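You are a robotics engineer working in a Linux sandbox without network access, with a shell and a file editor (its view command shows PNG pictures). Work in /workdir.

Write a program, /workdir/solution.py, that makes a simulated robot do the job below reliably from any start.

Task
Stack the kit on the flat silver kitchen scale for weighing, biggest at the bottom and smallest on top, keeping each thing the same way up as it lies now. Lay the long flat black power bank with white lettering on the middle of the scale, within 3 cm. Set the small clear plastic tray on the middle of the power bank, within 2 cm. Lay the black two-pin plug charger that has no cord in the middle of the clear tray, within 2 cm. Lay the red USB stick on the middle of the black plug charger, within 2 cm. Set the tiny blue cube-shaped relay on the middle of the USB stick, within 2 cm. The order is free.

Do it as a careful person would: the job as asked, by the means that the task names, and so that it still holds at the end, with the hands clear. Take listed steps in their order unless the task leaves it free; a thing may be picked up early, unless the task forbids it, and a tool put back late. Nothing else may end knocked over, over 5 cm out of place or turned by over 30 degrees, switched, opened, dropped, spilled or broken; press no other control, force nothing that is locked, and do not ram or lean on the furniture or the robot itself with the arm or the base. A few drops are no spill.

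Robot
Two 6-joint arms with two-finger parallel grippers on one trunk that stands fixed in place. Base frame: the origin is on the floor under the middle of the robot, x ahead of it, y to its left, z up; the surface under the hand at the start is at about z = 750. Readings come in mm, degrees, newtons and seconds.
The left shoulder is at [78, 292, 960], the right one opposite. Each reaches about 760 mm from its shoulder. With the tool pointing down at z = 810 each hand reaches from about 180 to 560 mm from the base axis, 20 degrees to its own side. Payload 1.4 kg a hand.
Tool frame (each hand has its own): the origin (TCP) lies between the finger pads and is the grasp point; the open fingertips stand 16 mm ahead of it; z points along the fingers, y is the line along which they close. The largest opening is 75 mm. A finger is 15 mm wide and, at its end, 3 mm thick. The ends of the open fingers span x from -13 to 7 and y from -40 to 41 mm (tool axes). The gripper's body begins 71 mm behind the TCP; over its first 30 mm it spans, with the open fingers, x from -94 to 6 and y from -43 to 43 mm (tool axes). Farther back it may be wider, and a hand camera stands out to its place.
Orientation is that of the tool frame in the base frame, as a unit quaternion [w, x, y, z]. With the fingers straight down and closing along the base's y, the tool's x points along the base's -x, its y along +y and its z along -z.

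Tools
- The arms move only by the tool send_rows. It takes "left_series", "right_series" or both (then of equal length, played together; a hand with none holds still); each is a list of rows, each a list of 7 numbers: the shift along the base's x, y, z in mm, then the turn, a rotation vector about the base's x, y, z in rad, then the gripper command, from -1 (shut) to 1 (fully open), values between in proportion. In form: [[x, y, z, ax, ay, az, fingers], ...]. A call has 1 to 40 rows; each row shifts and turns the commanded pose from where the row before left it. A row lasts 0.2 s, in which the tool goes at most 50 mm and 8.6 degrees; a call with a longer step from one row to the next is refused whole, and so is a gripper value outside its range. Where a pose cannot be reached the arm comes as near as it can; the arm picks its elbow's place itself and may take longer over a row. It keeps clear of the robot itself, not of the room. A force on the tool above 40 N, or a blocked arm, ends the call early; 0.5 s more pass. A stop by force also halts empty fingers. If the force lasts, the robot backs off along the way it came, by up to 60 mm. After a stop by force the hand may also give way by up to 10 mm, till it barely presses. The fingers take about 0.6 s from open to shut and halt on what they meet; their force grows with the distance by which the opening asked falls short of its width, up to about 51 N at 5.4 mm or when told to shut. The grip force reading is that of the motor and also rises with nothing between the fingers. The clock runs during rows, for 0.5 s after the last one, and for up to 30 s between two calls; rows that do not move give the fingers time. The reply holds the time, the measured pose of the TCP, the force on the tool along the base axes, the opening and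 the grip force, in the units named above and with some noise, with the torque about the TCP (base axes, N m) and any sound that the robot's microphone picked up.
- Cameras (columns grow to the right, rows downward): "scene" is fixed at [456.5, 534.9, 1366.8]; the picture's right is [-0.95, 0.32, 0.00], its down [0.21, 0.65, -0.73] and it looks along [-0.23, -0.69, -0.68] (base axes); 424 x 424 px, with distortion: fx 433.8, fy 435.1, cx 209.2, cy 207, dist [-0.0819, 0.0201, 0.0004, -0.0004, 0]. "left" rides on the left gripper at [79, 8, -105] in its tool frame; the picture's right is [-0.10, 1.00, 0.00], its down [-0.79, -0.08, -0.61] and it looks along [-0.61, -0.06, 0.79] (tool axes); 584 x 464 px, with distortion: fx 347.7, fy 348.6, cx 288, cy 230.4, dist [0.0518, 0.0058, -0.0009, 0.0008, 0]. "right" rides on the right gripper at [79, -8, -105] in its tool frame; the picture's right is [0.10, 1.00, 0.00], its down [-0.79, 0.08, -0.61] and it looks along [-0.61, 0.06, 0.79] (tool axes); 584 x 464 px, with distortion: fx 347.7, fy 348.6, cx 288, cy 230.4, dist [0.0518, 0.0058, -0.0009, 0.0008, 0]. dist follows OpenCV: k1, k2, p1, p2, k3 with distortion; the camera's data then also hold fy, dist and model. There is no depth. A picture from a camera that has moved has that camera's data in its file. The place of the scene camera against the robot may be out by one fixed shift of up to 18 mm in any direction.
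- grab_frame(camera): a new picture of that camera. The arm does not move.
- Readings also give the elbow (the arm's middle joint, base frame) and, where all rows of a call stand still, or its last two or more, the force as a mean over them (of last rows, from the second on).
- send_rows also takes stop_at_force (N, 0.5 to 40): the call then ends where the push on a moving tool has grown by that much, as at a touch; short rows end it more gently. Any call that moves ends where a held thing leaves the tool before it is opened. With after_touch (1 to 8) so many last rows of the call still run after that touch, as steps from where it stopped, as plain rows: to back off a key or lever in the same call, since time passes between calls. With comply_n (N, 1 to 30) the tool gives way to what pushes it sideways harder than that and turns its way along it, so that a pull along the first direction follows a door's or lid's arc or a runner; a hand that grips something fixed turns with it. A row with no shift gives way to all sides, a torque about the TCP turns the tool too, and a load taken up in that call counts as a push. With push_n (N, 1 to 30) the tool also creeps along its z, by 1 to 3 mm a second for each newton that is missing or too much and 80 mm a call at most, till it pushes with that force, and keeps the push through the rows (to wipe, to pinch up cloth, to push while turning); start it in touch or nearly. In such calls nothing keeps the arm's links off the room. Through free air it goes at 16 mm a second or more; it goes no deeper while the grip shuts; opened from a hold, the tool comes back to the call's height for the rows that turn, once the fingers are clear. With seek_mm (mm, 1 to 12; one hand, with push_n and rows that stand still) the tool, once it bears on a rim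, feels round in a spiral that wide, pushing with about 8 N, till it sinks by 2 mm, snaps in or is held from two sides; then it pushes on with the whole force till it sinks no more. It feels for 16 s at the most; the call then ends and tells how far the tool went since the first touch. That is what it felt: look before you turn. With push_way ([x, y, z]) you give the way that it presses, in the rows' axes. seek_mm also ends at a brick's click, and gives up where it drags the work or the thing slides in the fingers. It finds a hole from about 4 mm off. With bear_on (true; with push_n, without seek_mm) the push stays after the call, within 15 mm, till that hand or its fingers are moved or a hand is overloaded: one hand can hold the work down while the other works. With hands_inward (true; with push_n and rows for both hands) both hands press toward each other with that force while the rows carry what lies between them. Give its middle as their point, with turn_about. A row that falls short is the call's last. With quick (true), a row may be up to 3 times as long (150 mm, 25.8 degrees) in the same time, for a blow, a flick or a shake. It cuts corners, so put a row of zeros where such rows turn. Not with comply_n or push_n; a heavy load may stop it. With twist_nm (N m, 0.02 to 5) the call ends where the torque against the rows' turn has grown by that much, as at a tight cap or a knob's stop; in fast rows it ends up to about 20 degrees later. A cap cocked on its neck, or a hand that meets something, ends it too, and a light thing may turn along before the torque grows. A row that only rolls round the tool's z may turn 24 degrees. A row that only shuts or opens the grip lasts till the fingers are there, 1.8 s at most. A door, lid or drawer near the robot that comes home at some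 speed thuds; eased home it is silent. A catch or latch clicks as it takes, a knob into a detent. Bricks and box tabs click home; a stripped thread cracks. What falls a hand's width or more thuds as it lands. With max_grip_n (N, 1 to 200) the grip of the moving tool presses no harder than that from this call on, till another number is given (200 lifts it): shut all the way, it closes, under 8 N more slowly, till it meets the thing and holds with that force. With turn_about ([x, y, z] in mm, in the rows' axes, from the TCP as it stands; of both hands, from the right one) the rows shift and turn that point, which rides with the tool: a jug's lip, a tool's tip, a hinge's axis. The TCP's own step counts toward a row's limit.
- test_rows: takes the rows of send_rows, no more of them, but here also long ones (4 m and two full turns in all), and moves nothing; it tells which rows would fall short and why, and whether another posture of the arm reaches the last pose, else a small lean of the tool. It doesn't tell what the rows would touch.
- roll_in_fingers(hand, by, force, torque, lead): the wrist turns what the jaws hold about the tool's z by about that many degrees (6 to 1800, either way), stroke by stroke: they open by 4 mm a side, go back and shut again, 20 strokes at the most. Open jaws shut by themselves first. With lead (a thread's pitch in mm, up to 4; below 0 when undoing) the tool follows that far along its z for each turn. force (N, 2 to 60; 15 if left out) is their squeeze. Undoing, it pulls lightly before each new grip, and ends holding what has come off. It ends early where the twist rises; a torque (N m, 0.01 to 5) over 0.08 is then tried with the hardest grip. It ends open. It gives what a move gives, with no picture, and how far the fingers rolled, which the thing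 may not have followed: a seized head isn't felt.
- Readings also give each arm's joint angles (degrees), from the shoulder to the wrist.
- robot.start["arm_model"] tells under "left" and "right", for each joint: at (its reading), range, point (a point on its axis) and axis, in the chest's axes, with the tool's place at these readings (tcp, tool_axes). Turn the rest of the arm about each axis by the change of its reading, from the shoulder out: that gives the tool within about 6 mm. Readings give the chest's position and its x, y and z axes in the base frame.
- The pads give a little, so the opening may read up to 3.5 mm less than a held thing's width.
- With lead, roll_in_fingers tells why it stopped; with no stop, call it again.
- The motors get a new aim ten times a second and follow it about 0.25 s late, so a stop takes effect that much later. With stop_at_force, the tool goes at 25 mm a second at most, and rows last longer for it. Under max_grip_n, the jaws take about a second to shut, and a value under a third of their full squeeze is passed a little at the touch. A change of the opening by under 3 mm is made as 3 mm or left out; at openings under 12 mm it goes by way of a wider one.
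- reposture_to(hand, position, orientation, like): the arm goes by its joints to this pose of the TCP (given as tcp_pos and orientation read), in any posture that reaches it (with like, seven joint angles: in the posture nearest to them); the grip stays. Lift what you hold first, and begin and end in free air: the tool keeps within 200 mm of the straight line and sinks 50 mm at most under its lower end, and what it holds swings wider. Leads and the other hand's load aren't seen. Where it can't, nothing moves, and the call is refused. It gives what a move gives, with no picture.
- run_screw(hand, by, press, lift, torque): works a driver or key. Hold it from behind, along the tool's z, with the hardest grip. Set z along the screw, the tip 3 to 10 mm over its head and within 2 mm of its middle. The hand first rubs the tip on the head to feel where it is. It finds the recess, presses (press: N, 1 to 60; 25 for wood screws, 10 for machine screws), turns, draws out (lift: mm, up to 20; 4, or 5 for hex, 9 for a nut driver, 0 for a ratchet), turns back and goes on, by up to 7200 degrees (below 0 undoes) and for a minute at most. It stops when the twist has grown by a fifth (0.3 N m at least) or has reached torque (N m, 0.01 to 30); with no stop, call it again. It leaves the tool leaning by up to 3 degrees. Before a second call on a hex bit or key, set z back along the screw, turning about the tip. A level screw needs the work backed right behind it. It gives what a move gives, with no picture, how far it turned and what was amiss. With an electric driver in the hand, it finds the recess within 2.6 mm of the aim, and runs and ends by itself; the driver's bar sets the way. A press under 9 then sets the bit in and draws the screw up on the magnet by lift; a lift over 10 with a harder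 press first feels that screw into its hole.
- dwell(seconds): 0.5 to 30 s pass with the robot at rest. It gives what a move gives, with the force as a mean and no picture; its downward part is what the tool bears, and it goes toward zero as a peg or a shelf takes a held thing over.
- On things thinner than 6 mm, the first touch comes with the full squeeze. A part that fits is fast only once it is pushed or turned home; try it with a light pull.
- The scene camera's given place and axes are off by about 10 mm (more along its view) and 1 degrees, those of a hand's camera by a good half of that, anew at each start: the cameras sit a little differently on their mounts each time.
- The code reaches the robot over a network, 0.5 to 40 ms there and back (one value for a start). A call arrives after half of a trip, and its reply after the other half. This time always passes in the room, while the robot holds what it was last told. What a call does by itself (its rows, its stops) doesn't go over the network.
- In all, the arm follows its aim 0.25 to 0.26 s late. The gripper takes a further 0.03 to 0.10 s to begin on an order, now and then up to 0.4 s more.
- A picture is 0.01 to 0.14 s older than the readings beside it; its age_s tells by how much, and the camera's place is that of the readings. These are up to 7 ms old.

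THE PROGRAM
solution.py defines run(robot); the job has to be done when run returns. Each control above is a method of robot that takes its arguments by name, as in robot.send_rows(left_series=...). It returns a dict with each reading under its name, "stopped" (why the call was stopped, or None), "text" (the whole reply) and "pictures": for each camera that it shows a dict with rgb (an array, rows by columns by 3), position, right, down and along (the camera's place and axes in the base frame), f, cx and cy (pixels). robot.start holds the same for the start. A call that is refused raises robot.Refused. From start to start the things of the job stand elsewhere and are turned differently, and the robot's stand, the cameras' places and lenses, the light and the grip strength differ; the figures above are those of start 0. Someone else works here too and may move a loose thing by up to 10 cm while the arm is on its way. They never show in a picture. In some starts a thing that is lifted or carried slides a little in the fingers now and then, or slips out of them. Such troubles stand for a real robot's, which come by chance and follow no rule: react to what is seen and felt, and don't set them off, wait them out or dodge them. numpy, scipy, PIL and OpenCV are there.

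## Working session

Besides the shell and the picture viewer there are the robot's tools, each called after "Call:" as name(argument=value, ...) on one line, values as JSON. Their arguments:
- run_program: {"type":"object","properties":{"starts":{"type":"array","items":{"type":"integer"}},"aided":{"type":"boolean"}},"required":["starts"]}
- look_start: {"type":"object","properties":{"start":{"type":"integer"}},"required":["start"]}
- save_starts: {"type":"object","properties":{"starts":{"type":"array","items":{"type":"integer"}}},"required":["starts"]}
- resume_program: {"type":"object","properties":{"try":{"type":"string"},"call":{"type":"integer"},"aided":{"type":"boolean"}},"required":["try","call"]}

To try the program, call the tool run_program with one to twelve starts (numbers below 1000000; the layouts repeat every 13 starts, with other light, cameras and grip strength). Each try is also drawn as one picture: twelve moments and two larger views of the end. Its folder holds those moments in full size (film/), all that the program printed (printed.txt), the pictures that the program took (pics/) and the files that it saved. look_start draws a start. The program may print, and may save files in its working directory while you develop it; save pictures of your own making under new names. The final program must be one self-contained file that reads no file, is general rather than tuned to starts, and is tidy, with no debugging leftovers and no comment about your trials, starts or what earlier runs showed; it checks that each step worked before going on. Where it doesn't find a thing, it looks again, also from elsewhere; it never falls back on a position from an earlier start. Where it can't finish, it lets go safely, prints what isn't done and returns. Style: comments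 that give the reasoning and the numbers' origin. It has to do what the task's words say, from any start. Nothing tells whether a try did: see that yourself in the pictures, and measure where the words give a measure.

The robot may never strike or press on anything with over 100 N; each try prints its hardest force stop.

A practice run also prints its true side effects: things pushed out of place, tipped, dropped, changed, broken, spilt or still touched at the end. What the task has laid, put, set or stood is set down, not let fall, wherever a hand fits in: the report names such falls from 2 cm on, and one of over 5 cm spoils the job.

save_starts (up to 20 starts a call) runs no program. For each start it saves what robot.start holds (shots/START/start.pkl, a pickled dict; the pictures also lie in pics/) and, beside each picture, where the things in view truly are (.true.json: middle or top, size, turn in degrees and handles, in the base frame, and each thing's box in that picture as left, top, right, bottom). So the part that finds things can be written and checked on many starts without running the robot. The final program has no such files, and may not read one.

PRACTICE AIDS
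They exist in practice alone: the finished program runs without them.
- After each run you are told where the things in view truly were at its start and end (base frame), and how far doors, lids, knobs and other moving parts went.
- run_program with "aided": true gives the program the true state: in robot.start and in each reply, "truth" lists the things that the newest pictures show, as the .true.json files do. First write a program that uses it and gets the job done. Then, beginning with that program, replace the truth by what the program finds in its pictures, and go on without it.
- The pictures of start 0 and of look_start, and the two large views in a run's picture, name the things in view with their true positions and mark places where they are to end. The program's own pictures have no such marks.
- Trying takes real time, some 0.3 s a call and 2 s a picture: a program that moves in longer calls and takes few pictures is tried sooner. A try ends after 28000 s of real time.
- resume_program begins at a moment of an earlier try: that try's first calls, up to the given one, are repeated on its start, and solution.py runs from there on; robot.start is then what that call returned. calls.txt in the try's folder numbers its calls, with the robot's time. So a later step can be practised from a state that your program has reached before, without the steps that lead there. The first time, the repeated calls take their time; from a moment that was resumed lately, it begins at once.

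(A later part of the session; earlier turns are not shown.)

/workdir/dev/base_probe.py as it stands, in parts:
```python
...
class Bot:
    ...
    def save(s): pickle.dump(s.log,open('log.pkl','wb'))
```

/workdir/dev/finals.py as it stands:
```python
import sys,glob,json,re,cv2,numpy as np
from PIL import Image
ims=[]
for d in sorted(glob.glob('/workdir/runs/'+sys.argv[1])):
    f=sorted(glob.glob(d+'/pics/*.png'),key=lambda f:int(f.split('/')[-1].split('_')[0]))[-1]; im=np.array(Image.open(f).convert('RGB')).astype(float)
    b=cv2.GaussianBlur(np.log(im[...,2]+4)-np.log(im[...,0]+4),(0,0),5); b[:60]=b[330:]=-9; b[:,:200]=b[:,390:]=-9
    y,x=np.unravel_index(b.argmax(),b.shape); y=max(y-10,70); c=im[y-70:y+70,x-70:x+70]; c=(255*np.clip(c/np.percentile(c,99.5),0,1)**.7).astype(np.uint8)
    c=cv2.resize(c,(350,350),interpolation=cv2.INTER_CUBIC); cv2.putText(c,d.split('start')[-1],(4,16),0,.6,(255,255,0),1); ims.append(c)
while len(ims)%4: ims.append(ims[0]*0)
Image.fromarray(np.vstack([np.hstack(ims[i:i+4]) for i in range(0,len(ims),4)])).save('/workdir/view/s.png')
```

Call:
run_program(starts=[142,144,146,148,149,150,151,153,154,156,160,171])

```text
start 142: the program ran to its end; ended at 414 s after 210 calls; force stops 0; side effects: none; picture: runs/026_start142/film.png
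truly, at the start (base frame, mm): power bank middle [411.0, -225.0, 758.0], turned -90.0 degrees; kitchen scale middle [406.0, -465.0, 759.0], turned 8.0 degrees; small clear tray middle [428.0, 8.0, 762.0], turned -90.0 degrees; plug charger middle [299.0, -115.0, 762.0], turned -90.0 degrees; usb stick middle [324.0, -39.0, 754.0], turned -90.0 degrees; relay middle [470.0, 166.0, 758.0], turned -6.0 degrees; wide clear box lid middle [425.0, 381.0, 928.0], turned -89.0 degrees; pliers middle [600.0, 25.0, 758.0], turned -76.0 degrees; wide clear box middle [425.0, 381.0, 850.0], turned -89.0 degrees; keypad double zero key middle [594.0, 152.0, 770.0], slid to -0.0 (shut 0.0, open 3.0); rechargeable cell middle [617.0, -177.0, 761.0], turned -106.0 degrees; keypad dot key middle [594.0, 171.0, 770.0], slid to -0.0 (shut 0.0, open 3.0); rechargeable cell middle [624.0, -153.0, 761.0], turned -100.0 degrees; keypad zero key middle [594.0, 200.0, 770.0], slid to -0.0 (shut 0.0, open 3.0); keypad ok key middle [613.0, 153.0, 770.0], slid to -0.0 (shut 0.0, open 3.0); rechargeable cell middle [625.0, -124.0, 761.0], turned -104.0 degrees
truly, at the end (base frame, mm): power bank middle [406.0, -468.0, 776.0], turned -172.0 degrees; kitchen scale middle [406.0, -465.0, 759.0], turned 8.0 degrees; small clear tray middle [407.0, -468.0, 796.0], turned 98.0 degrees; plug charger middle [408.0, -471.0, 800.0], turned -83.0 degrees; usb stick middle [406.0, -465.0, 816.0], turned 97.0 degrees; relay middle [406.0, -468.0, 829.0], turned -83.0 degrees; wide clear box lid middle [425.0, 381.0, 928.0], turned -89.0 degrees; wide clear box middle [425.0, 381.0, 850.0], turned -89.0 degrees; long light string middle [461.0, 529.0, 964.0]; kitchen scale tare button middle [472.0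, -543.0, 769.0], slid to -0.0 (shut 0.0, open 2.0)
truly, parts that move: keypad double zero key slides from 0 (shut) to 3 (open) mm: -0 at the start, -0 to -0 on the way, -0 at the end; keypad dot key slides from 0 (shut) to 3 (open) mm: -0 at the start, -0 to -0 on the way, -0 at the end; keypad zero key slides from 0 (shut) to 3 (open) mm: -0 at the start, -0 to -0 on the way, -0 at the end; keypad ok key slides from 0 (shut) to 3 (open) mm: -0 at the start, -0 to -0 on the way, -0 at the end; test button slides from 0 (shut) to 3 (open) mm: -0 at the start, -0 to -0 on the way, -0 at the end; kitchen scale tare button slides from 0 (shut) to 2 (open) mm: -0 at the start, -0 to -0 on the way, -0 at the end; forward arrow key slides from 0 (shut) to 3 (open) mm: -0 at the start, -0 to -0 on the way, -0 at the end; down arrow key slides from 0 (shut) to 3 (open) mm: -0 at the start, -0 to -0 on the way, -0 at the end

start 144: the program ran to its end; ended at 581 s after 298 calls; force stops 0; side effects: none; picture: runs/026_start144/film.png
truly, at the start (base frame, mm): power bank middle [380.0, 60.0, 758.0], turned -90.0 degrees; kitchen scale middle [380.0, -120.0, 759.0], turned -90.0 degrees; small clear tray middle [440.0, 200.0, 762.0], turned -90.0 degrees; plug charger middle [320.0, 180.0, 762.0], turned -90.0 degrees; usb stick middle [300.0, 290.0, 754.0], turned -90.0 degrees; relay middle [410.0, 310.0, 758.0], turned -90.0 degrees; kitchen scale tare button middle [294.0, -175.0, 769.0], slid to -0.0 (shut 0.0, open 2.0); wide clear box lid middle [375.0, 581.0, 928.0], turned -89.0 degrees; keypad double zero key middle [544.0, 352.0, 770.0], slid to -0.0 (shut 0.0, open 3.0); keypad dot key middle [544.0, 371.0, 770.0], slid to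 -0.0 (shut 0.0, open 3.0); keypad zero key middle [544.0, 400.0, 770.0], slid to -0.0 (shut 0.0, open 3.0); wide clear box middle [375.0, 581.0, 850.0], turned -89.0 degrees; keypad ok key middle [563.0, 353.0, 770.0], slid to -0.0 (shut 0.0, open 3.0); keypad three key middle [563.0, 372.0, 770.0], slid to -0.0 (shut 0.0, open 3.0); keypad two key middle [563.0, 391.0, 770.0], slid to -0.0 (shut 0.0, open 3.0); pliers middle [550.0, 225.0, 758.0], turned -76.0 degrees
truly, at the end (base frame, mm): power bank middle [381.0, -120.0, 776.0], turned -90.0 degrees; kitchen scale middle [380.0, -120.0, 759.0], turned -90.0 degrees; small clear tray middle [382.0, -120.0, 796.0], turned 179.0 degrees; plug charger middle [379.0, -121.0, 800.0], turned -179.0 degrees; usb stick middle [378.0, -122.0, 816.0], turned -179.0 degrees; relay middle [382.0, -121.0, 829.0], turned -179.0 degrees; wide clear box lid middle [375.0, 581.0, 928.0], turned -89.0 degrees; wide clear box middle [375.0, 581.0, 850.0], turned -89.0 degrees; kitchen scale tare button middle [294.0, -175.0, 769.0], slid to -0.0 (shut 0.0, open 2.0); keypad dot key middle [544.0, 371.0, 770.0], slid to -0.0 (shut 0.0, open 3.0); keypad double zero key middle [544.0, 352.0, 770.0], slid to -0.0 (shut 0.0, open 3.0); keypad zero key middle [544.0, 400.0, 770.0], slid to -0.0 (shut 0.0, open 3.0); keypad three key middle [563.0, 372.0, 770.0], slid to -0.0 (shut 0.0, open 3.0); keypad ok key middle [563.0, 353.0, 770.0], slid to -0.0 (shut 0.0, open 3.0); keypad two key middle [563.0, 391.0, 770.0], slid to -0.0 (shut 0.0, open 3.0); circuit board middle [555.0, -445.0, 762.0], turned -86.0 degrees
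truly, parts that move: kitchen scale tare button slides from 0 (shut) to 2 (open) mm: -0 at the start, -0 to -0 on the way, -0 at the end; keypad double zero key slides from 0 (shut) to 3 (open) mm: -0 at the start, -0 to -0 on the way, -0 at the end; keypad dot key slides from 0 (shut) to 3 (open) mm: -0 at the start, -0 to -0 on the way, -0 at the end; keypad zero key slides from 0 (shut) to 3 (open) mm: -0 at the start, -0 to -0 on the way, -0 at the end; keypad ok key slides from 0 (shut) to 3 (open) mm: -0 at the start, -0 to -0 on the way, -0 at the end; keypad three key slides from 0 (shut) to 3 (open) mm: -0 at the start, -0 to -0 on the way, -0 at the end; keypad two key slides from 0 (shut) to 3 (open) mm: -0 at the start, -0 to -0 on the way, -0 at the end; charger switch turns from 0 (shut) to 40 (open) degrees: -0 at the start, -0 to -0 on the way, -0 at the end
Trouble: the left arm stopped: stopped in row 9 (left hand): the held thing left the tool; the commanded pose is now the measured one

start 146: the program ran to its end; ended at 617 s after 321 calls; force stops 0; side effects: none; picture: runs/026_start146/film.png
truly, at the start (base frame, mm): power bank middle [480.0, 10.0, 758.0], turned -90.0 degrees; kitchen scale middle [480.0, -170.0, 759.0], turned -90.0 degrees; small clear tray middle [540.0, 150.0, 762.0], turned -90.0 degrees; plug charger middle [420.0, 130.0, 762.0], turned -90.0 degrees; usb stick middle [400.0, 240.0, 754.0], turned -90.0 degrees; relay middle [510.0, 260.0, 758.0], turned -90.0 degrees; kitchen scale tare button middle [394.0, -225.0, 769.0], slid to -0.0 (shut 0.0, open 2.0); wide clear box lid middle [475.0, 531.0, 928.0], turned -89.0 degrees; wide clear box middle [475.0, 531.0, 850.0], turned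 -89.0 degrees; keypad double zero key middle [644.0, 302.0, 770.0], slid to -0.0 (shut 0.0, open 3.0); pliers middle [650.0, 175.0, 758.0], turned -76.0 degrees; keypad dot key middle [644.0, 321.0, 770.0], slid to -0.0 (shut 0.0, open 3.0); keypad ok key middle [663.0, 303.0, 770.0], slid to -0.0 (shut 0.0, open 3.0); circuit board middle [655.0, -495.0, 762.0], turned -86.0 degrees; keypad three key middle [663.0, 322.0, 770.0], slid to -0.0 (shut 0.0, open 3.0); keypad two key middle [663.0, 341.0, 770.0], slid to -0.0 (shut 0.0, open 3.0)
truly, at the end (base frame, mm): power bank middle [484.0, -171.0, 776.0], turned -90.0 degrees; kitchen scale middle [480.0, -170.0, 759.0], turned -90.0 degrees; small clear tray middle [484.0, -171.0, 796.0], turned 0.0 degrees; plug charger middle [481.0, -173.0, 800.0], turned -180.0 degrees; usb stick middle [480.0, -174.0, 816.0], turned -179.0 degrees; relay middle [483.0, -174.0, 829.0], turned 91.0 degrees; kitchen scale tare button middle [394.0, -225.0, 769.0], slid to -0.0 (shut 0.0, open 2.0); wide clear box middle [475.0, 531.0, 850.0], turned -89.0 degrees
truly, parts that move: kitchen scale tare button slides from 0 (shut) to 2 (open) mm: -0 at the start, -0 to -0 on the way, -0 at the end; keypad double zero key slides from 0 (shut) to 3 (open) mm: -0 at the start, -0 to -0 on the way, -0 at the end; keypad dot key slides from 0 (shut) to 3 (open) mm: -0 at the start, -0 to -0 on the way, -0 at the end; keypad ok key slides from 0 (shut) to 3 (open) mm: -0 at the start, -0 to -0 on the way, -0 at the end; keypad three key slides from 0 (shut) to 3 (open) mm: -0 at the start, -0 to -0 on the way, -0 at the end; keypad two key slides from 0 (shut) to 3 (open) mm: -0 at the start, -0 to -0 on the way, -0 at the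 end; keypad equals key slides from 0 (shut) to 3 (open) mm: -0 at the start, -0 to -0 on the way, -0 at the end; keypad zero key slides from 0 (shut) to 3 (open) mm: -0 at the start, -0 to -0 on the way, -0 at the end
Trouble: the left arm stopped: stopped in row 40 (left hand): the held thing left the tool; the commanded pose is now the measured one

start 148: the program ran to its end; ended at 598 s after 320 calls; force stops 0; side effects: none; picture: runs/026_start148/film.png
truly, at the start (base frame, mm): power bank middle [420.0, 21.0, 758.0], turned -90.0 degrees; kitchen scale middle [445.0, -193.0, 759.0], turned 126.0 degrees; small clear tray middle [563.0, 93.0, 762.0], turned -90.0 degrees; plug charger middle [437.0, 204.0, 762.0], turned -90.0 degrees; usb stick middle [352.0, 234.0, 754.0], turned -90.0 degrees; relay middle [540.0, 286.0, 758.0], turned 152.0 degrees; circuit board middle [655.0, -495.0, 762.0], turned -86.0 degrees; wide clear box lid middle [475.0, 531.0, 928.0], turned -89.0 degrees; steel dish middle [682.0, -370.0, 766.0], turned -90.0 degrees; wide clear box middle [475.0, 531.0, 850.0], turned -89.0 degrees; kitchen scale tare button middle [483.0, -98.0, 769.0], slid to -0.0 (shut 0.0, open 2.0); keypad double zero key middle [644.0, 302.0, 770.0], slid to -0.0 (shut 0.0, open 3.0); cell charger middle [675.0, -235.0, 764.0], turned -95.0 degrees; pliers middle [650.0, 175.0, 758.0], turned -76.0 degrees; keypad dot key middle [644.0, 321.0, 770.0], slid to -0.0 (shut 0.0, open 3.0); charger switch middle [710.0, -272.0, 774.0], turned to -0.0 degrees (shut 0.0, open 40.0)
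truly, at the end (base frame, mm): power bank middle [445.0, -195.0, 776.0], turned -145.0 degrees; kitchen scale middle [445.0, -193.0, 759.0], turned 126.0 degrees; small clear tray middle [443.0, -192.0, 796.0], turned 124.0 degrees; plug charger middle [445.0, -194.0, 800.0], turned -56.0 degrees; usb stick middle [446.0, -194.0, 816.0], turned -56.0 degrees; relay middle [444.0, -193.0, 829.0], turned 124.0 degrees; wide clear box lid middle [475.0, 531.0, 928.0], turned -89.0 degrees; wide clear box middle [475.0, 531.0, 850.0], turned -89.0 degrees
truly, parts that move: kitchen scale tare button slides from 0 (shut) to 2 (open) mm: -0 at the start, -0 to -0 on the way, -0 at the end; keypad double zero key slides from 0 (shut) to 3 (open) mm: -0 at the start, -0 to -0 on the way, -0 at the end; keypad dot key slides from 0 (shut) to 3 (open) mm: -0 at the start, -0 to -0 on the way, -0 at the end; charger switch turns from 0 (shut) to 40 (open) degrees: -0 at the start, -0 to -0 on the way, -0 at the end; test button slides from 0 (shut) to 3 (open) mm: -0 at the start, -0 to -0 on the way, -0 at the end; keypad ok key slides from 0 (shut) to 3 (open) mm: -0 at the start, -0 to -0 on the way, -0 at the end; keypad zero key slides from 0 (shut) to 3 (open) mm: -0 at the start, -0 to -0 on the way, -0 at the end; keypad three key slides from 0 (shut) to 3 (open) mm: -0 at the start, -0 to -0 on the way, -0 at the end

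start 149: the program ran to its end; ended at 790 s after 402 calls; force stops 0; side effects: none; picture: runs/026_start149/film.png
truly, at the start (base frame, mm): power bank middle [517.0, 69.0, 758.0], turned -90.0 degrees; kitchen scale middle [451.0, -206.0, 759.0], turned 7.0 degrees; small clear tray middle [557.0, 197.0, 762.0], turned -90.0 degrees; plug charger middle [396.0, 90.0, 762.0], turned -90.0 degrees; usb stick middle [454.0, 345.0, 754.0], turned -90.0 degrees; relay middle [629.0, 247.0, 758.0], turned 58.0 degrees; wide clear box lid middle [525.0, 531.0, 928.0], turned -89.0 degrees; wide clear box middle [525.0, 531.0, 850.0], turned -89.0 degrees; kitchen scale tare button middle [516.0, -285.0, 769.0], slid to -0.0 (shut 0.0, open 2.0); keypad double zero key middle [694.0, 302.0, 770.0], slid to -0.0 (shut 0.0, open 3.0); pliers middle [700.0, 175.0, 758.0], turned -76.0 degrees; keypad dot key middle [694.0, 321.0, 770.0], slid to -0.0 (shut 0.0, open 3.0); keypad zero key middle [694.0, 350.0, 770.0], slid to -0.0 (shut 0.0, open 3.0); keypad ok key middle [713.0, 302.0, 770.0], slid to -0.0 (shut 0.0, open 3.0); keypad three key middle [713.0, 321.0, 770.0], slid to -0.0 (shut 0.0, open 3.0)
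truly, at the end (base frame, mm): power bank middle [451.0, -205.0, 776.0], turned 7.0 degrees; kitchen scale middle [451.0, -206.0, 759.0], turned 7.0 degrees; small clear tray middle [452.0, -205.0, 796.0], turned -83.0 degrees; plug charger middle [452.0, -209.0, 800.0], turned -84.0 degrees; usb stick middle [453.0, -208.0, 816.0], turned -83.0 degrees; relay middle [452.0, -206.0, 829.0], turned 97.0 degrees; wide clear box lid middle [525.0, 531.0, 928.0], turned -89.0 degrees; wide clear box middle [525.0, 531.0, 850.0], turned -89.0 degrees; kitchen scale tare button middle [516.0, -285.0, 769.0], slid to -0.0 (shut 0.0, open 2.0)
truly, parts that move: kitchen scale tare button slides from 0 (shut) to 2 (open) mm: -0 at the start, -0 to -0 on the way, -0 at the end; keypad double zero key slides from 0 (shut) to 3 (open) mm: -0 at the start, -0 to -0 on the way, -0 at the end; keypad dot key slides from 0 (shut) to 3 (open) mm: -0 at the start, -0 to -0 on the way, -0 at the end; keypad zero key slides from 0 (shut) to 3 (open) mm: -0 at the start, -0 to -0 on the way, -0 at the end; keypad ok key slides from 0 (shut) to 3 (open) mm: -0 at the start, -0 to -0 on the way, -0 at the end; keypad three key slides from 0 (shut) to 3 (open) mm: -0 at the start, -0 to -0 on the way, -0 at the end; forward arrow key slides from 0 (shut) to 3 (open) mm: -0 at the start, -0 to -0 on the way, -0 at the end; test button slides from 0 (shut) to 3 (open) mm: -0 at the start, -0 to -0 on the way, -0 at the end
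Trouble: the power bank is not where it was
Trouble: the right arm stopped: stopped in row 6 (right hand): the held thing left the tool; the commanded pose is now the measured one
Trouble: the right arm stopped: stopped in row 6 (right hand): the held thing left the tool; the commanded pose is now the measured one

start 150: the program ran to its end; ended at 587 s after 308 calls; force stops 0; side effects: none; picture: runs/026_start150/film.png
truly, at the start (base frame, mm): power bank middle [379.0, 63.0, 758.0], turned -90.0 degrees; kitchen scale middle [414.0, -127.0, 759.0], turned 108.0 degrees; small clear tray middle [477.0, 183.0, 762.0], turned -90.0 degrees; plug charger middle [355.0, 175.0, 762.0], turned -90.0 degrees; usb stick middle [304.0, 256.0, 754.0], turned -90.0 degrees; relay middle [514.0, 378.0, 758.0], turned 24.0 degrees; wide clear box lid middle [425.0, 581.0, 928.0], turned -89.0 degrees; wide clear box middle [425.0, 581.0, 850.0], turned -89.0 degrees; circuit board middle [605.0, -445.0, 762.0], turned -86.0 degrees; keypad dot key middle [594.0, 371.0, 770.0], slid to -0.0 (shut 0.0, open 3.0); keypad double zero key middle [594.0, 352.0, 770.0], slid to -0.0 (shut 0.0, open 3.0); keypad zero key middle [594.0, 400.0, 770.0], slid to -0.0 (shut 0.0, open 3.0); forward arrow key middle [593.0, 433.0, 770.0], slid to -0.0 (shut 0.0, open 3.0); down arrow key middle [593.0, 452.0, 770.0], slid to -0.0 (shut 0.0, open 3.0); keypad three key middle [613.0, 372.0, 770.0], slid to -0.0 (shut 0.0, open 3.0); keypad ok key middle [613.0, 353.0, 770.0], slid to -0.0 (shut 0.0, open 3.0)
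truly, at the end (base frame, mm): power bank middle [416.0, -127.0, 776.0], turned -72.0 degrees; kitchen scale middle [414.0, -127.0, 759.0], turned 108.0 degrees; small clear tray middle [414.0, -129.0, 796.0], turned 18.0 degrees; plug charger middle [419.0, -130.0, 800.0], turned 18.0 degrees; usb stick middle [412.0, -133.0, 816.0], turned -162.0 degrees; relay middle [415.0, -132.0, 829.0], turned -72.0 degrees; wide clear box middle [425.0, 581.0, 850.0], turned -89.0 degrees
truly, parts that move: keypad dot key slides from 0 (shut) to 3 (open) mm: -0 at the start, -0 to -0 on the way, -0 at the end; keypad double zero key slides from 0 (shut) to 3 (open) mm: -0 at the start, -0 to -0 on the way, -0 at the end; keypad zero key slides from 0 (shut) to 3 (open) mm: -0 at the start, -0 to -0 on the way, -0 at the end; forward arrow key slides from 0 (shut) to 3 (open) mm: -0 at the start, -0 to -0 on the way, -0 at the end; down arrow key slides from 0 (shut) to 3 (open) mm: -0 at the start, -0 to -0 on the way, -0 at the end; keypad three key slides from 0 (shut) to 3 (open) mm: -0 at the start, -0 to -0 on the way, -0 at the end; keypad ok key slides from 0 (shut) to 3 (open) mm: -0 at the start, -0 to -0 on the way, -0 at the end; charger switch turns from 0 (shut) to 40 (open) degrees: -0 at the start, -0 to -0 on the way, -0 at the end

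start 151: the program ran to its end; ended at 527 s after 280 calls; force stops 0; side effects: none; picture: runs/026_start151/film.png
truly, at the start (base frame, mm): power bank middle [380.0, -40.0, 758.0], turned -90.0 degrees; kitchen scale middle [380.0, -220.0, 759.0], turned -90.0 degrees; small clear tray middle [440.0, 100.0, 762.0], turned -90.0 degrees; plug charger middle [320.0, 80.0, 762.0], turned -90.0 degrees; usb stick middle [300.0, 190.0, 754.0], turned -90.0 degrees; relay middle [410.0, 210.0, 758.0], turned -90.0 degrees; wide clear box lid middle [375.0, 481.0, 928.0], turned -89.0 degrees; wide clear box middle [375.0, 481.0, 850.0], turned -89.0 degrees; kitchen scale tare button middle [294.0, -275.0, 769.0], slid to -0.0 (shut 0.0, open 2.0); keypad dot key middle [544.0, 271.0, 770.0], slid to -0.0 (shut 0.0, open 3.0); keypad double zero key middle [544.0, 252.0, 770.0], slid to -0.0 (shut 0.0, open 3.0); keypad zero key middle [544.0, 300.0, 770.0], slid to -0.0 (shut 0.0, open 3.0); forward arrow key middle [543.0, 333.0, 770.0], slid to -0.0 (shut 0.0, open 3.0); down arrow key middle [543.0, 352.0, 770.0], slid to -0.0 (shut 0.0, open 3.0); rechargeable cell middle [567.0, -77.0, 761.0], turned -106.0 degrees; keypad three key middle [563.0, 272.0, 770.0], slid to -0.0 (shut 0.0, open 3.0)
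truly, at the end (base frame, mm): power bank middle [382.0, -220.0, 776.0], turned -90.0 degrees; kitchen scale middle [380.0, -220.0, 759.0], turned -90.0 degrees; small clear tray middle [381.0, -220.0, 796.0], turned -1.0 degrees; plug charger middle [384.0, -219.0, 800.0], turned 0.0 degrees; usb stick middle [383.0, -218.0, 816.0], turned 0.0 degrees; relay middle [381.0, -219.0, 829.0], turned 90.0 degrees; wide clear box lid middle [375.0, 481.0, 928.0], turned -89.0 degrees; wide clear box middle [375.0, 481.0, 850.0], turned -89.0 degrees; kitchen scale tare button middle [294.0, -275.0, 769.0], slid to -0.0 (shut 0.0, open 2.0); keypad zero key middle [544.0, 300.0, 770.0], slid to -0.0 (shut 0.0, open 3.0); keypad dot key middle [544.0, 271.0, 770.0], slid to -0.0 (shut 0.0, open 3.0); keypad double zero key middle [544.0, 252.0, 770.0], slid to -0.0 (shut 0.0, open 3.0); keypad two key middle [563.0, 291.0, 770.0], slid to -0.0 (shut 0.0, open 3.0); keypad three key middle [563.0, 272.0, 770.0], slid to -0.0 (shut 0.0, open 3.0); keypad ok key middle [563.0, 253.0, 770.0], slid to -0.0 (shut 0.0, open 3.0)
truly, parts that move: kitchen scale tare button slides from 0 (shut) to 2 (open) mm: -0 at the start, -0 to -0 on the way, -0 at the end; keypad dot key slides from 0 (shut) to 3 (open) mm: -0 at the start, -0 to -0 on the way, -0 at the end; keypad double zero key slides from 0 (shut) to 3 (open) mm: -0 at the start, -0 to -0 on the way, -0 at the end; keypad zero key slides from 0 (shut) to 3 (open) mm: -0 at the start, -0 to -0 on the way, -0 at the end; forward arrow key slides from 0 (shut) to 3 (open) mm: -0 at the start, -0 to -0 on the way, -0 at the end; down arrow key slides from 0 (shut) to 3 (open) mm: -0 at the start, -0 to -0 on the way, -0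 at the end; keypad three key slides from 0 (shut) to 3 (open) mm: -0 at the start, -0 to -0 on the way, -0 at the end; test button slides from 0 (shut) to 3 (open) mm: -0 at the start, -0 to -0 on the way, -0 at the end

start 153: the program ran to its end; ended at 591 s after 304 calls; force stops 0; side effects: none; picture: runs/026_start153/film.png
truly, at the start (base frame, mm): power bank middle [370.0, 25.0, 758.0], turned -90.0 degrees; kitchen scale middle [424.0, -223.0, 759.0], turned 95.0 degrees; small clear tray middle [512.0, 192.0, 762.0], turned -90.0 degrees; plug charger middle [320.0, 239.0, 762.0], turned -90.0 degrees; usb stick middle [293.0, 163.0, 754.0], turned -90.0 degrees; relay middle [426.0, 247.0, 758.0], turned -33.0 degrees; keypad double zero key middle [594.0, 352.0, 770.0], slid to -0.0 (shut 0.0, open 3.0); keypad dot key middle [594.0, 371.0, 770.0], slid to -0.0 (shut 0.0, open 3.0); keypad zero key middle [594.0, 400.0, 770.0], slid to -0.0 (shut 0.0, open 3.0); keypad ok key middle [613.0, 353.0, 770.0], slid to -0.0 (shut 0.0, open 3.0); keypad three key middle [613.0, 372.0, 770.0], slid to -0.0 (shut 0.0, open 3.0); circuit board middle [605.0, -445.0, 762.0], turned -86.0 degrees; forward arrow key middle [593.0, 433.0, 770.0], slid to -0.0 (shut 0.0, open 3.0); pliers middle [600.0, 225.0, 758.0], turned -76.0 degrees; keypad two key middle [613.0, 391.0, 770.0], slid to -0.0 (shut 0.0, open 3.0); keypad one key middle [612.0, 410.0, 770.0], slid to -0.0 (shut 0.0, open 3.0)
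truly, at the end (base frame, mm): power bank middle [425.0, -222.0, 776.0], turned -85.0 degrees; kitchen scale middle [424.0, -223.0, 759.0], turned 95.0 degrees; small clear tray middle [424.0, -222.0, 796.0], turned 4.0 degrees; plug charger middle [428.0, -222.0, 800.0], turned 2.0 degrees; usb stick middle [421.0, -222.0, 816.0], turned -178.0 degrees; relay middle [424.0, -221.0, 829.0], turned -88.0 degrees; wide clear box middle [425.0, 581.0, 850.0], turned -89.0 degrees
truly, parts that move: keypad double zero key slides from 0 (shut) to 3 (open) mm: -0 at the start, -0 to -0 on the way, -0 at the end; keypad dot key slides from 0 (shut) to 3 (open) mm: -0 at the start, -0 to -0 on the way, -0 at the end; keypad zero key slides from 0 (shut) to 3 (open) mm: -0 at the start, -0 to -0 on the way, -0 at the end; keypad ok key slides from 0 (shut) to 3 (open) mm: -0 at the start, -0 to -0 on the way, -0 at the end; keypad three key slides from 0 (shut) to 3 (open) mm: -0 at the start, -0 to -0 on the way, -0 at the end; forward arrow key slides from 0 (shut) to 3 (open) mm: -0 at the start, -0 to -0 on the way, -0 at the end; keypad two key slides from 0 (shut) to 3 (open) mm: -0 at the start, -0 to -0 on the way, -0 at the end; keypad one key slides from 0 (shut) to 3 (open) mm: -0 at the start, -0 to -0 on the way, -0 at the end
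Trouble: the left arm stopped: stopped in row 5 (left hand): the held thing left the tool; the commanded pose is now the measured one

start 154: the program ran to its end; ended at 605 s after 314 calls; force stops 0; side effects: none; picture: runs/026_start154/film.png
truly, at the start (base frame, mm): power bank middle [468.0, -4.0, 758.0], turned -90.0 degrees; kitchen scale middle [379.0, -262.0, 759.0], turned 173.0 degrees; small clear tray middle [465.0, 191.0, 762.0], turned -90.0 degrees; plug charger middle [403.0, 101.0, 762.0], turned -90.0 degrees; usb stick middle [293.0, 299.0, 754.0], turned -90.0 degrees; relay middle [373.0, 303.0, 758.0], turned -65.0 degrees; wide clear box lid middle [425.0, 531.0, 928.0], turned -89.0 degrees; wide clear box middle [425.0, 531.0, 850.0], turned -89.0 degrees; keypad zero key middle [594.0, 350.0, 770.0], slid to -0.0 (shut 0.0, open 3.0); keypad dot key middle [594.0, 321.0, 770.0], slid to -0.0 (shut 0.0, open 3.0); forward arrow key middle [593.0, 383.0, 770.0], slid to -0.0 (shut 0.0, open 3.0); keypad double zero key middle [594.0, 302.0, 770.0], slid to -0.0 (shut 0.0, open 3.0); down arrow key middle [593.0, 402.0, 770.0], slid to -0.0 (shut 0.0, open 3.0); back arrow key middle [592.0, 421.0, 770.0], slid to -0.0 (shut 0.0, open 3.0); keypad two key middle [613.0, 341.0, 770.0], slid to -0.0 (shut 0.0, open 3.0); keypad one key middle [612.0, 360.0, 770.0], slid to -0.0 (shut 0.0, open 3.0)
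truly, at the end (base frame, mm): power bank middle [382.0, -262.0, 776.0], turned -97.0 degrees; kitchen scale middle [379.0, -262.0, 759.0], turned 173.0 degrees; small clear tray middle [381.0, -262.0, 796.0], turned -7.0 degrees; plug charger middle [378.0, -262.0, 800.0], turned 172.0 degrees; usb stick middle [382.0, -263.0, 816.0], turned -8.0 degrees; relay middle [379.0, -263.0, 829.0], turned 173.0 degrees; wide clear box lid middle [425.0, 531.0, 928.0], turned -89.0 degrees; wide clear box middle [425.0, 531.0, 850.0], turned -89.0 degrees; kitchen scale tare button middle [335.0, -170.0, 769.0], slid to -0.0 (shut 0.0, open 2.0)
truly, parts that move: keypad zero key slides from 0 (shut) to 3 (open) mm: -0 at the start, -0 to -0 on the way, -0 at the end; keypad dot key slides from 0 (shut) to 3 (open) mm: -0 at the start, -0 to -0 on the way, -0 at the end; forward arrow key slides from 0 (shut) to 3 (open) mm: -0 at the start, -0 to -0 on the way, -0 at the end; keypad double zero key slides from 0 (shut) to 3 (open) mm: -0 at the start, -0 to -0 on the way, -0 at the end; down arrow key slides from 0 (shut) to 3 (open) mm: -0 at the start, -0 to -0 on the way, -0 at the end; back arrow key slides from 0 (shut) to 3 (open) mm: -0 at the start, -0 to -0 on the way, -0 at the end; keypad two key slides from 0 (shut) to 3 (open) mm: -0 at the start, -0 to -0 on the way, -0 at the end; keypad one key slides from 0 (shut) to 3 (open) mm: -0 at the start, -0 to -0 on the way, -0 at the end
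Trouble: the clear tray is not where it was
Trouble: the left arm stopped: stopped in row 24 (left hand): the held thing left the tool; the commanded pose is now the measured one

start 156: the program ran to its end; ended at 518 s after 256 calls; force stops 0; side effects: none; picture: runs/026_start156/film.png
truly, at the start (base frame, mm): power bank middle [430.0, -40.0, 758.0], turned -90.0 degrees; kitchen scale middle [430.0, -220.0, 759.0], turned -90.0 degrees; small clear tray middle [490.0, 100.0, 762.0], turned -90.0 degrees; plug charger middle [370.0, 80.0, 762.0], turned -90.0 degrees; usb stick middle [350.0, 190.0, 754.0], turned -90.0 degrees; relay middle [460.0, 210.0, 758.0], turned -90.0 degrees; kitchen scale tare button middle [344.0, -275.0, 769.0], slid to -0.0 (shut 0.0, open 2.0); wide clear box lid middle [425.0, 481.0, 928.0], turned -89.0 degrees; circuit board middle [605.0, -545.0, 762.0], turned -86.0 degrees; steel dish middle [632.0, -420.0, 766.0], turned -90.0 degrees; wide clear box middle [424.0, 481.0, 850.0], turned -89.0 degrees; cell charger middle [625.0, -285.0, 764.0], turned -95.0 degrees; charger switch middle [660.0, -322.0, 774.0], turned to -0.0 degrees (shut 0.0, open 40.0); keypad double zero key middle [594.0, 252.0, 770.0], slid to -0.0 (shut 0.0, open 3.0); keypad dot key middle [594.0, 271.0, 770.0], slid to -0.0 (shut 0.0, open 3.0); keypad zero key middle [593.0, 300.0, 770.0], slid to -0.0 (shut 0.0, open 3.0)
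truly, at the end (base frame, mm): power bank middle [430.0, -223.0, 776.0], turned 180.0 degrees; kitchen scale middle [430.0, -220.0, 759.0], turned -90.0 degrees; small clear tray middle [429.0, -222.0, 796.0], turned 90.0 degrees; plug charger middle [431.0, -225.0, 800.0], turned -91.0 degrees; usb stick middle [433.0, -219.0, 816.0], turned 89.0 degrees; relay middle [434.0, -222.0, 829.0], turned 89.0 degrees; kitchen scale tare button middle [344.0, -275.0, 769.0], slid to -0.0 (shut 0.0, open 2.0)
truly, parts that move: kitchen scale tare button slides from 0 (shut) to 2 (open) mm: -0 at the start, -0 to -0 on the way, -0 at the end; charger switch turns from 0 (shut) to 40 (open) degrees: -0 at the start, -0 to -0 on the way, -0 at the end; keypad double zero key slides from 0 (shut) to 3 (open) mm: -0 at the start, -0 to -0 on the way, -0 at the end; keypad dot key slides from 0 (shut) to 3 (open) mm: -0 at the start, -0 to -0 on the way, -0 at the end; keypad zero key slides from 0 (shut) to 3 (open) mm: -0 at the start, -0 to -0 on the way, -0 at the end; test button slides from 0 (shut) to 3 (open) mm: -0 at the start, -0 to -0 on the way, -0 at the end; keypad ok key slides from 0 (shut) to 3 (open) mm: -0 at the start, -0 to -0 on the way, -0 at the end; keypad three key slides from 0 (shut) to 3 (open) mm: -0 at the start, -0 to -0 on the way, -0 at the end

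start 160: the program ran to its end; ended at 541 s after 272 calls; force stops 0; side effects: none; picture: runs/026_start160/film.png
truly, at the start (base frame, mm): power bank middle [407.0, -112.0, 758.0], turned -90.0 degrees; kitchen scale middle [398.0, -256.0, 759.0], turned 97.0 degrees; small clear tray middle [441.0, 145.0, 762.0], turned -90.0 degrees; plug charger middle [300.0, 112.0, 762.0], turned -90.0 degrees; usb stick middle [420.0, 314.0, 754.0], turned -90.0 degrees; relay middle [432.0, 367.0, 758.0], turned -159.0 degrees; circuit board middle [605.0, -495.0, 762.0], turned -86.0 degrees; wide clear box lid middle [425.0, 531.0, 928.0], turned -89.0 degrees; steel dish middle [632.0, -370.0, 766.0], turned -90.0 degrees; kitchen scale tare button middle [477.0, -191.0, 769.0], slid to -0.0 (shut 0.0, open 2.0); wide clear box middle [425.0, 531.0, 850.0], turned -89.0 degrees; charger switch middle [660.0, -272.0, 774.0], turned to -0.0 degrees (shut 0.0, open 40.0); cell charger middle [625.0, -235.0, 764.0], turned -95.0 degrees; circuit board middle [715.0, -475.0, 762.0], turned -103.0 degrees; keypad double zero key middle [594.0, 302.0, 770.0], slid to -0.0 (shut 0.0, open 3.0); keypad dot key middle [594.0, 321.0, 770.0], slid to -0.0 (shut 0.0, open 3.0)
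truly, at the end (base frame, mm): power bank middle [398.0, -254.0, 776.0], turned -83.0 degrees; kitchen scale middle [398.0, -256.0, 759.0], turned 97.0 degrees; small clear tray middle [395.0, -253.0, 796.0], turned 7.0 degrees; plug charger middle [393.0, -252.0, 800.0], turned -173.0 degrees; usb stick middle [392.0, -252.0, 816.0], turned -172.0 degrees; relay middle [397.0, -251.0, 829.0], turned -173.0 degrees; wide clear box lid middle [425.0, 531.0, 928.0], turned -89.0 degrees; wide clear box middle [425.0, 531.0, 850.0], turned -89.0 degrees; kitchen scale tare button middle [477.0, -191.0, 769.0], slid to -0.0 (shut 0.0, open 2.0)
truly, parts that move: kitchen scale tare button slides from 0 (shut) to 2 (open) mm: -0 at the start, -0 to -0 on the way, -0 at the end; charger switch turns from 0 (shut) to 40 (open) degrees: -0 at the start, -0 to -0 on the way, -0 at the end; keypad double zero key slides from 0 (shut) to 3 (open) mm: -0 at the start, -0 to -0 on the way, -0 at the end; keypad dot key slides from 0 (shut) to 3 (open) mm: -0 at the start, -0 to -0 on the way, -0 at the end; keypad ok key slides from 0 (shut) to 3 (open) mm: -0 at the start, -0 to -0 on the way, -0 at the end; keypad zero key slides from 0 (shut) to 3 (open) mm: -0 at the start, -0 to -0 on the way, -0 at the end; keypad three key slides from 0 (shut) to 3 (open) mm: -0 at the start, -0 to -0 on the way, -0 at the end; keypad two key slides from 0 (shut) to 3 (open) mm: -0 at the start, -0 to -0 on the way, -0 at the end

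start 171: the program ran to its end; ended at 676 s after 345 calls; force stops 0; side effects: none; picture: runs/026_start171/film.png
truly, at the start (base frame, mm): power bank middle [529.0, 56.0, 758.0], turned -90.0 degrees; kitchen scale middle [447.0, -156.0, 759.0], turned -41.0 degrees; small clear tray middle [488.0, 214.0, 762.0], turned -90.0 degrees; plug charger middle [371.0, 106.0, 762.0], turned -90.0 degrees; usb stick middle [403.0, 270.0, 754.0], turned -90.0 degrees; relay middle [427.0, 424.0, 758.0], turned -88.0 degrees; kitchen scale tare button middle [433.0, -257.0, 769.0], slid to -0.0 (shut 0.0, open 2.0); wide clear box lid middle [475.0, 581.0, 928.0], turned -89.0 degrees; pliers middle [650.0, 225.0, 758.0], turned -76.0 degrees; keypad double zero key middle [644.0, 352.0, 770.0], slid to -0.0 (shut 0.0, open 3.0); wide clear box middle [474.0, 581.0, 850.0], turned -89.0 degrees; keypad dot key middle [644.0, 371.0, 770.0], slid to -0.0 (shut 0.0, open 3.0); keypad zero key middle [643.0, 400.0, 770.0], slid to -0.0 (shut 0.0, open 3.0); keypad ok key middle [663.0, 353.0, 770.0], slid to -0.0 (shut 0.0, open 3.0); keypad three key middle [663.0, 372.0, 770.0], slid to -0.0 (shut 0.0, open 3.0); forward arrow key middle [643.0, 433.0, 770.0], slid to -0.0 (shut 0.0, open 3.0)
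truly, at the end (base frame, mm): power bank middle [449.0, -158.0, 776.0], turned -131.0 degrees; kitchen scale middle [447.0, -156.0, 759.0], turned -41.0 degrees; small clear tray middle [449.0, -159.0, 796.0], turned 138.0 degrees; plug charger middle [454.0, -159.0, 800.0], turned -42.0 degrees; usb stick middle [449.0, -155.0, 816.0], turned 138.0 degrees; relay middle [451.0, -158.0, 829.0], turned -41.0 degrees; wide clear box lid middle [475.0, 581.0, 928.0], turned -89.0 degrees; kitchen scale tare button middle [433.0, -257.0, 769.0], slid to -0.0 (shut 0.0, open 2.0); wide clear box middle [474.0, 581.0, 850.0], turned -89.0 degrees
truly, parts that move: kitchen scale tare button slides from 0 (shut) to 2 (open) mm: -0 at the start, -0 to -0 on the way, -0 at the end; keypad double zero key slides from 0 (shut) to 3 (open) mm: -0 at the start, -0 to -0 on the way, -0 at the end; keypad dot key slides from 0 (shut) to 3 (open) mm: -0 at the start, -0 to -0 on the way, -0 at the end; keypad zero key slides from 0 (shut) to 3 (open) mm: -0 at the start, -0 to -0 on the way, -0 at the end; keypad ok key slides from 0 (shut) to 3 (open) mm: -0 at the start, -0 to -0 on the way, -0 at the end; keypad three key slides from 0 (shut) to 3 (open) mm: -0 at the start, -0 to -0 on the way, -0 at the end; forward arrow key slides from 0 (shut) to 3 (open) mm: -0 at the start, -0 to -0 on the way, -0 at the end; down arrow key slides from 0 (shut) to 3 (open) mm: -0 at the start, -0 to -0 on the way, -0 at the end
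Trouble: the relay is not where it was
Trouble: the relay is not where it was
```

```bash
cd /workdir && cmp solution.py solution_026.py && echo same && python dev/finals.py "026_*" && ls -la view/s.png && cp view/s.png view/finals026.png && python dev/setdown.py "026_*" && cp view/s.png view/setdown026.png && python -c "
from PIL import Image
for n in ('finals026','setdown026'): print(Image.open('view/%s.png'%n).size)"
```

```text
same
-rw-r--r-- 1 agent agent 1318870 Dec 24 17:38 view/s.png
(1400, 1050)
(1380, 920)
```

View /workdir/view/finals026.png

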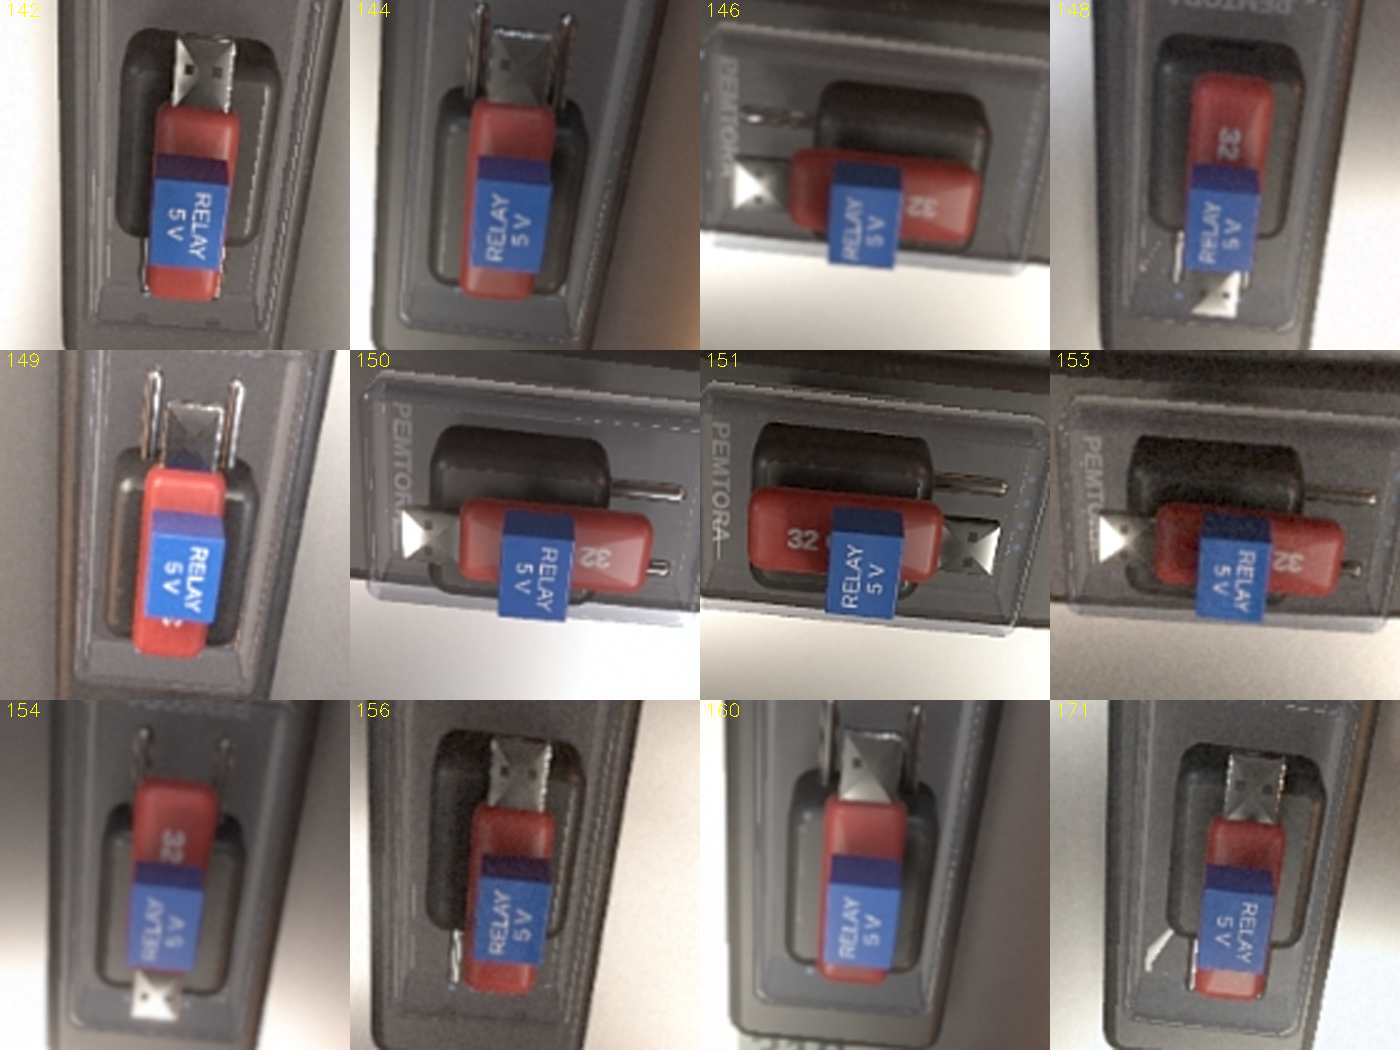

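View /workdir/view/setdown026.png

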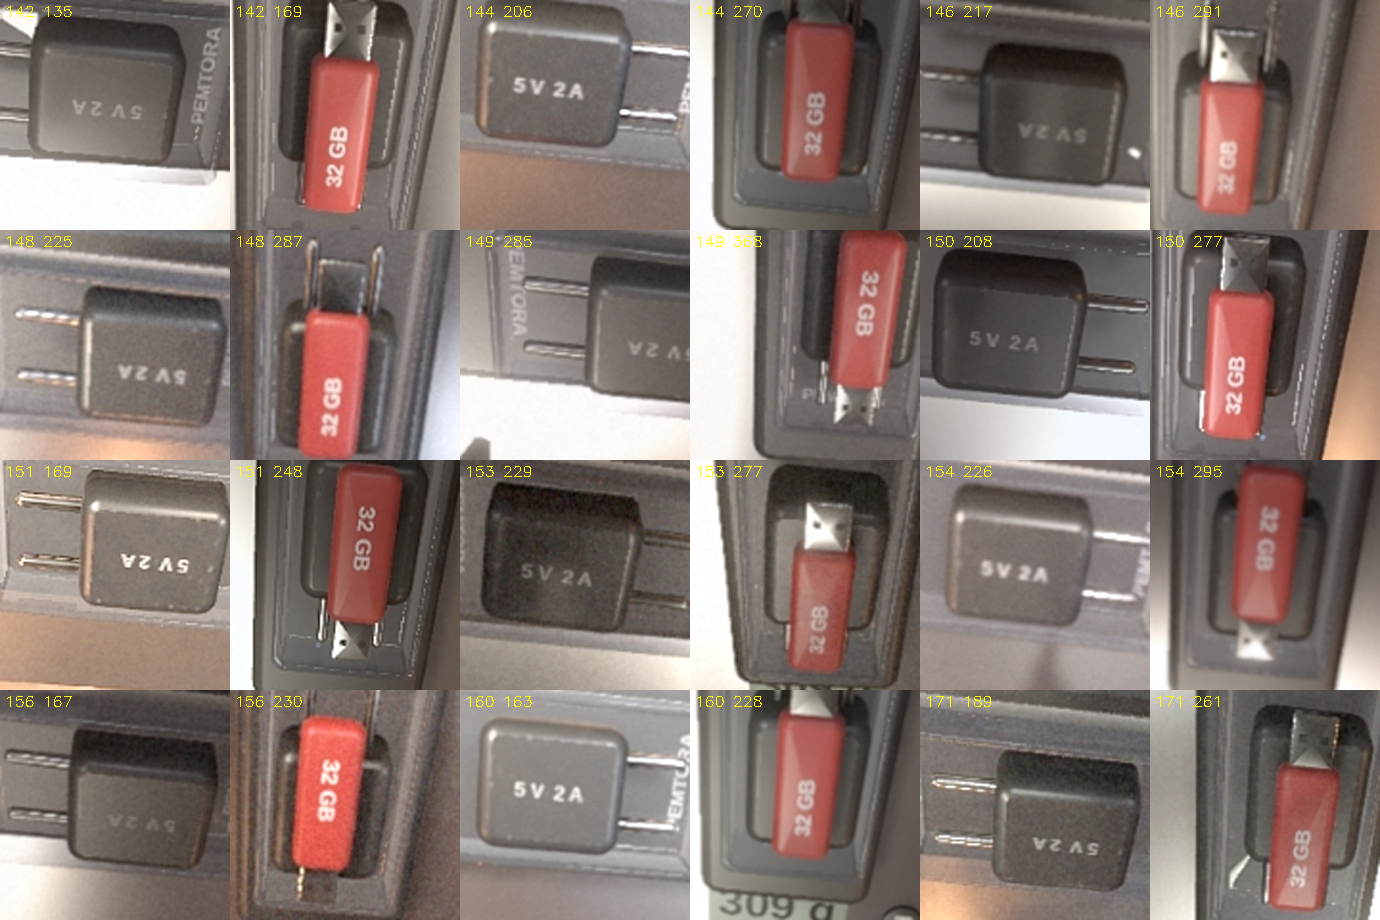

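```bash
cd /workdir && cat dev/finals.py | head -40; ls -d */026_* 2>/dev/null; d=$(ls -d */026_* | head -1); ls $d $d/film; python -m py_compile solution.py && echo compiles; grep -nE "open\(|pickle|truth|imwrite|\.save\(|json" solution.py
```

```text
import sys,glob,json,re,cv2,numpy as np
from PIL import Image
ims=[]
for d in sorted(glob.glob('/workdir/runs/'+sys.argv[1])):
    f=sorted(glob.glob(d+'/pics/*.png'),key=lambda f:int(f.split('/')[-1].split('_')[0]))[-1]; im=np.array(Image.open(f).convert('RGB')).astype(float)
    b=cv2.GaussianBlur(np.log(im[...,2]+4)-np.log(im[...,0]+4),(0,0),5); b[:60]=b[330:]=-9; b[:,:200]=b[:,390:]=-9
    y,x=np.unravel_index(b.argmax(),b.shape); y=max(y-10,70); c=im[y-70:y+70,x-70:x+70]; c=(255*np.clip(c/np.percentile(c,99.5),0,1)**.7).astype(np.uint8)
    c=cv2.resize(c,(350,350),interpolation=cv2.INTER_CUBIC); cv2.putText(c,d.split('start')[-1],(4,16),0,.6,(255,255,0),1); ims.append(c)
while len(ims)%4: ims.append(ims[0]*0)
Image.fromarray(np.vstack([np.hstack(ims[i:i+4]) for i in range(0,len(ims),4)])).save('/workdir/view/s.png')
runs/026_start142
runs/026_start144
runs/026_start146
runs/026_start148
runs/026_start149
runs/026_start150
runs/026_start151
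runs/026_start153
runs/026_start154
runs/026_start156
runs/026_start160
runs/026_start171
runs/026_start142:
calls.txt
film
film.png
pics
printed.txt
solution.py

runs/026_start142/film:
00_0s.png
01_15s.png
02_39s.png
03_90s.png
04_113s.png
05_134s.png
06_165s.png
07_197s.png
08_234s.png
09_304s.png
10_359s.png
11_414s.png
compiles
```

```bash
cd /workdir && cat > dev/banks.py <<'E'
import glob,cv2,numpy as np
from PIL import Image
ims=[]
for d in sorted(glob.glob('/workdir/runs/026_*')):
    f=sorted(glob.glob(d+'/pics/*.png'),key=lambda f:int(f.split('/')[-1].split('_')[0]))[-1]
    im=np.array(Image.open(f).convert('RGB')).astype(float)
    c=im[0:380,90:500]; c=(255*np.clip(c/255,0,1)**.6).astype(np.uint8)
    c=cv2.resize(c,(470,436),interpolation=cv2.INTER_CUBIC); cv2.putText(c,d.split('start')[-1],(4,20),0,.7,(255,0,0),2); ims.append(c)
Image.fromarray(np.vstack([np.hstack(ims[i:i+4]) for i in range(0,len(ims),4)])).save('/workdir/view/s.png')
E
python dev/banks.py; grep -iHE "slip|not where|roll|Not done" runs/026_*/printed.txt
```

```text
runs/026_start149/printed.txt:Trouble: the power bank is not where it was
runs/026_start154/printed.txt:Trouble: the clear tray is not where it was
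runs/026_start171/printed.txt:Trouble: the relay is not where it was
runs/026_start171/printed.txt:Trouble: the relay is not where it was
```

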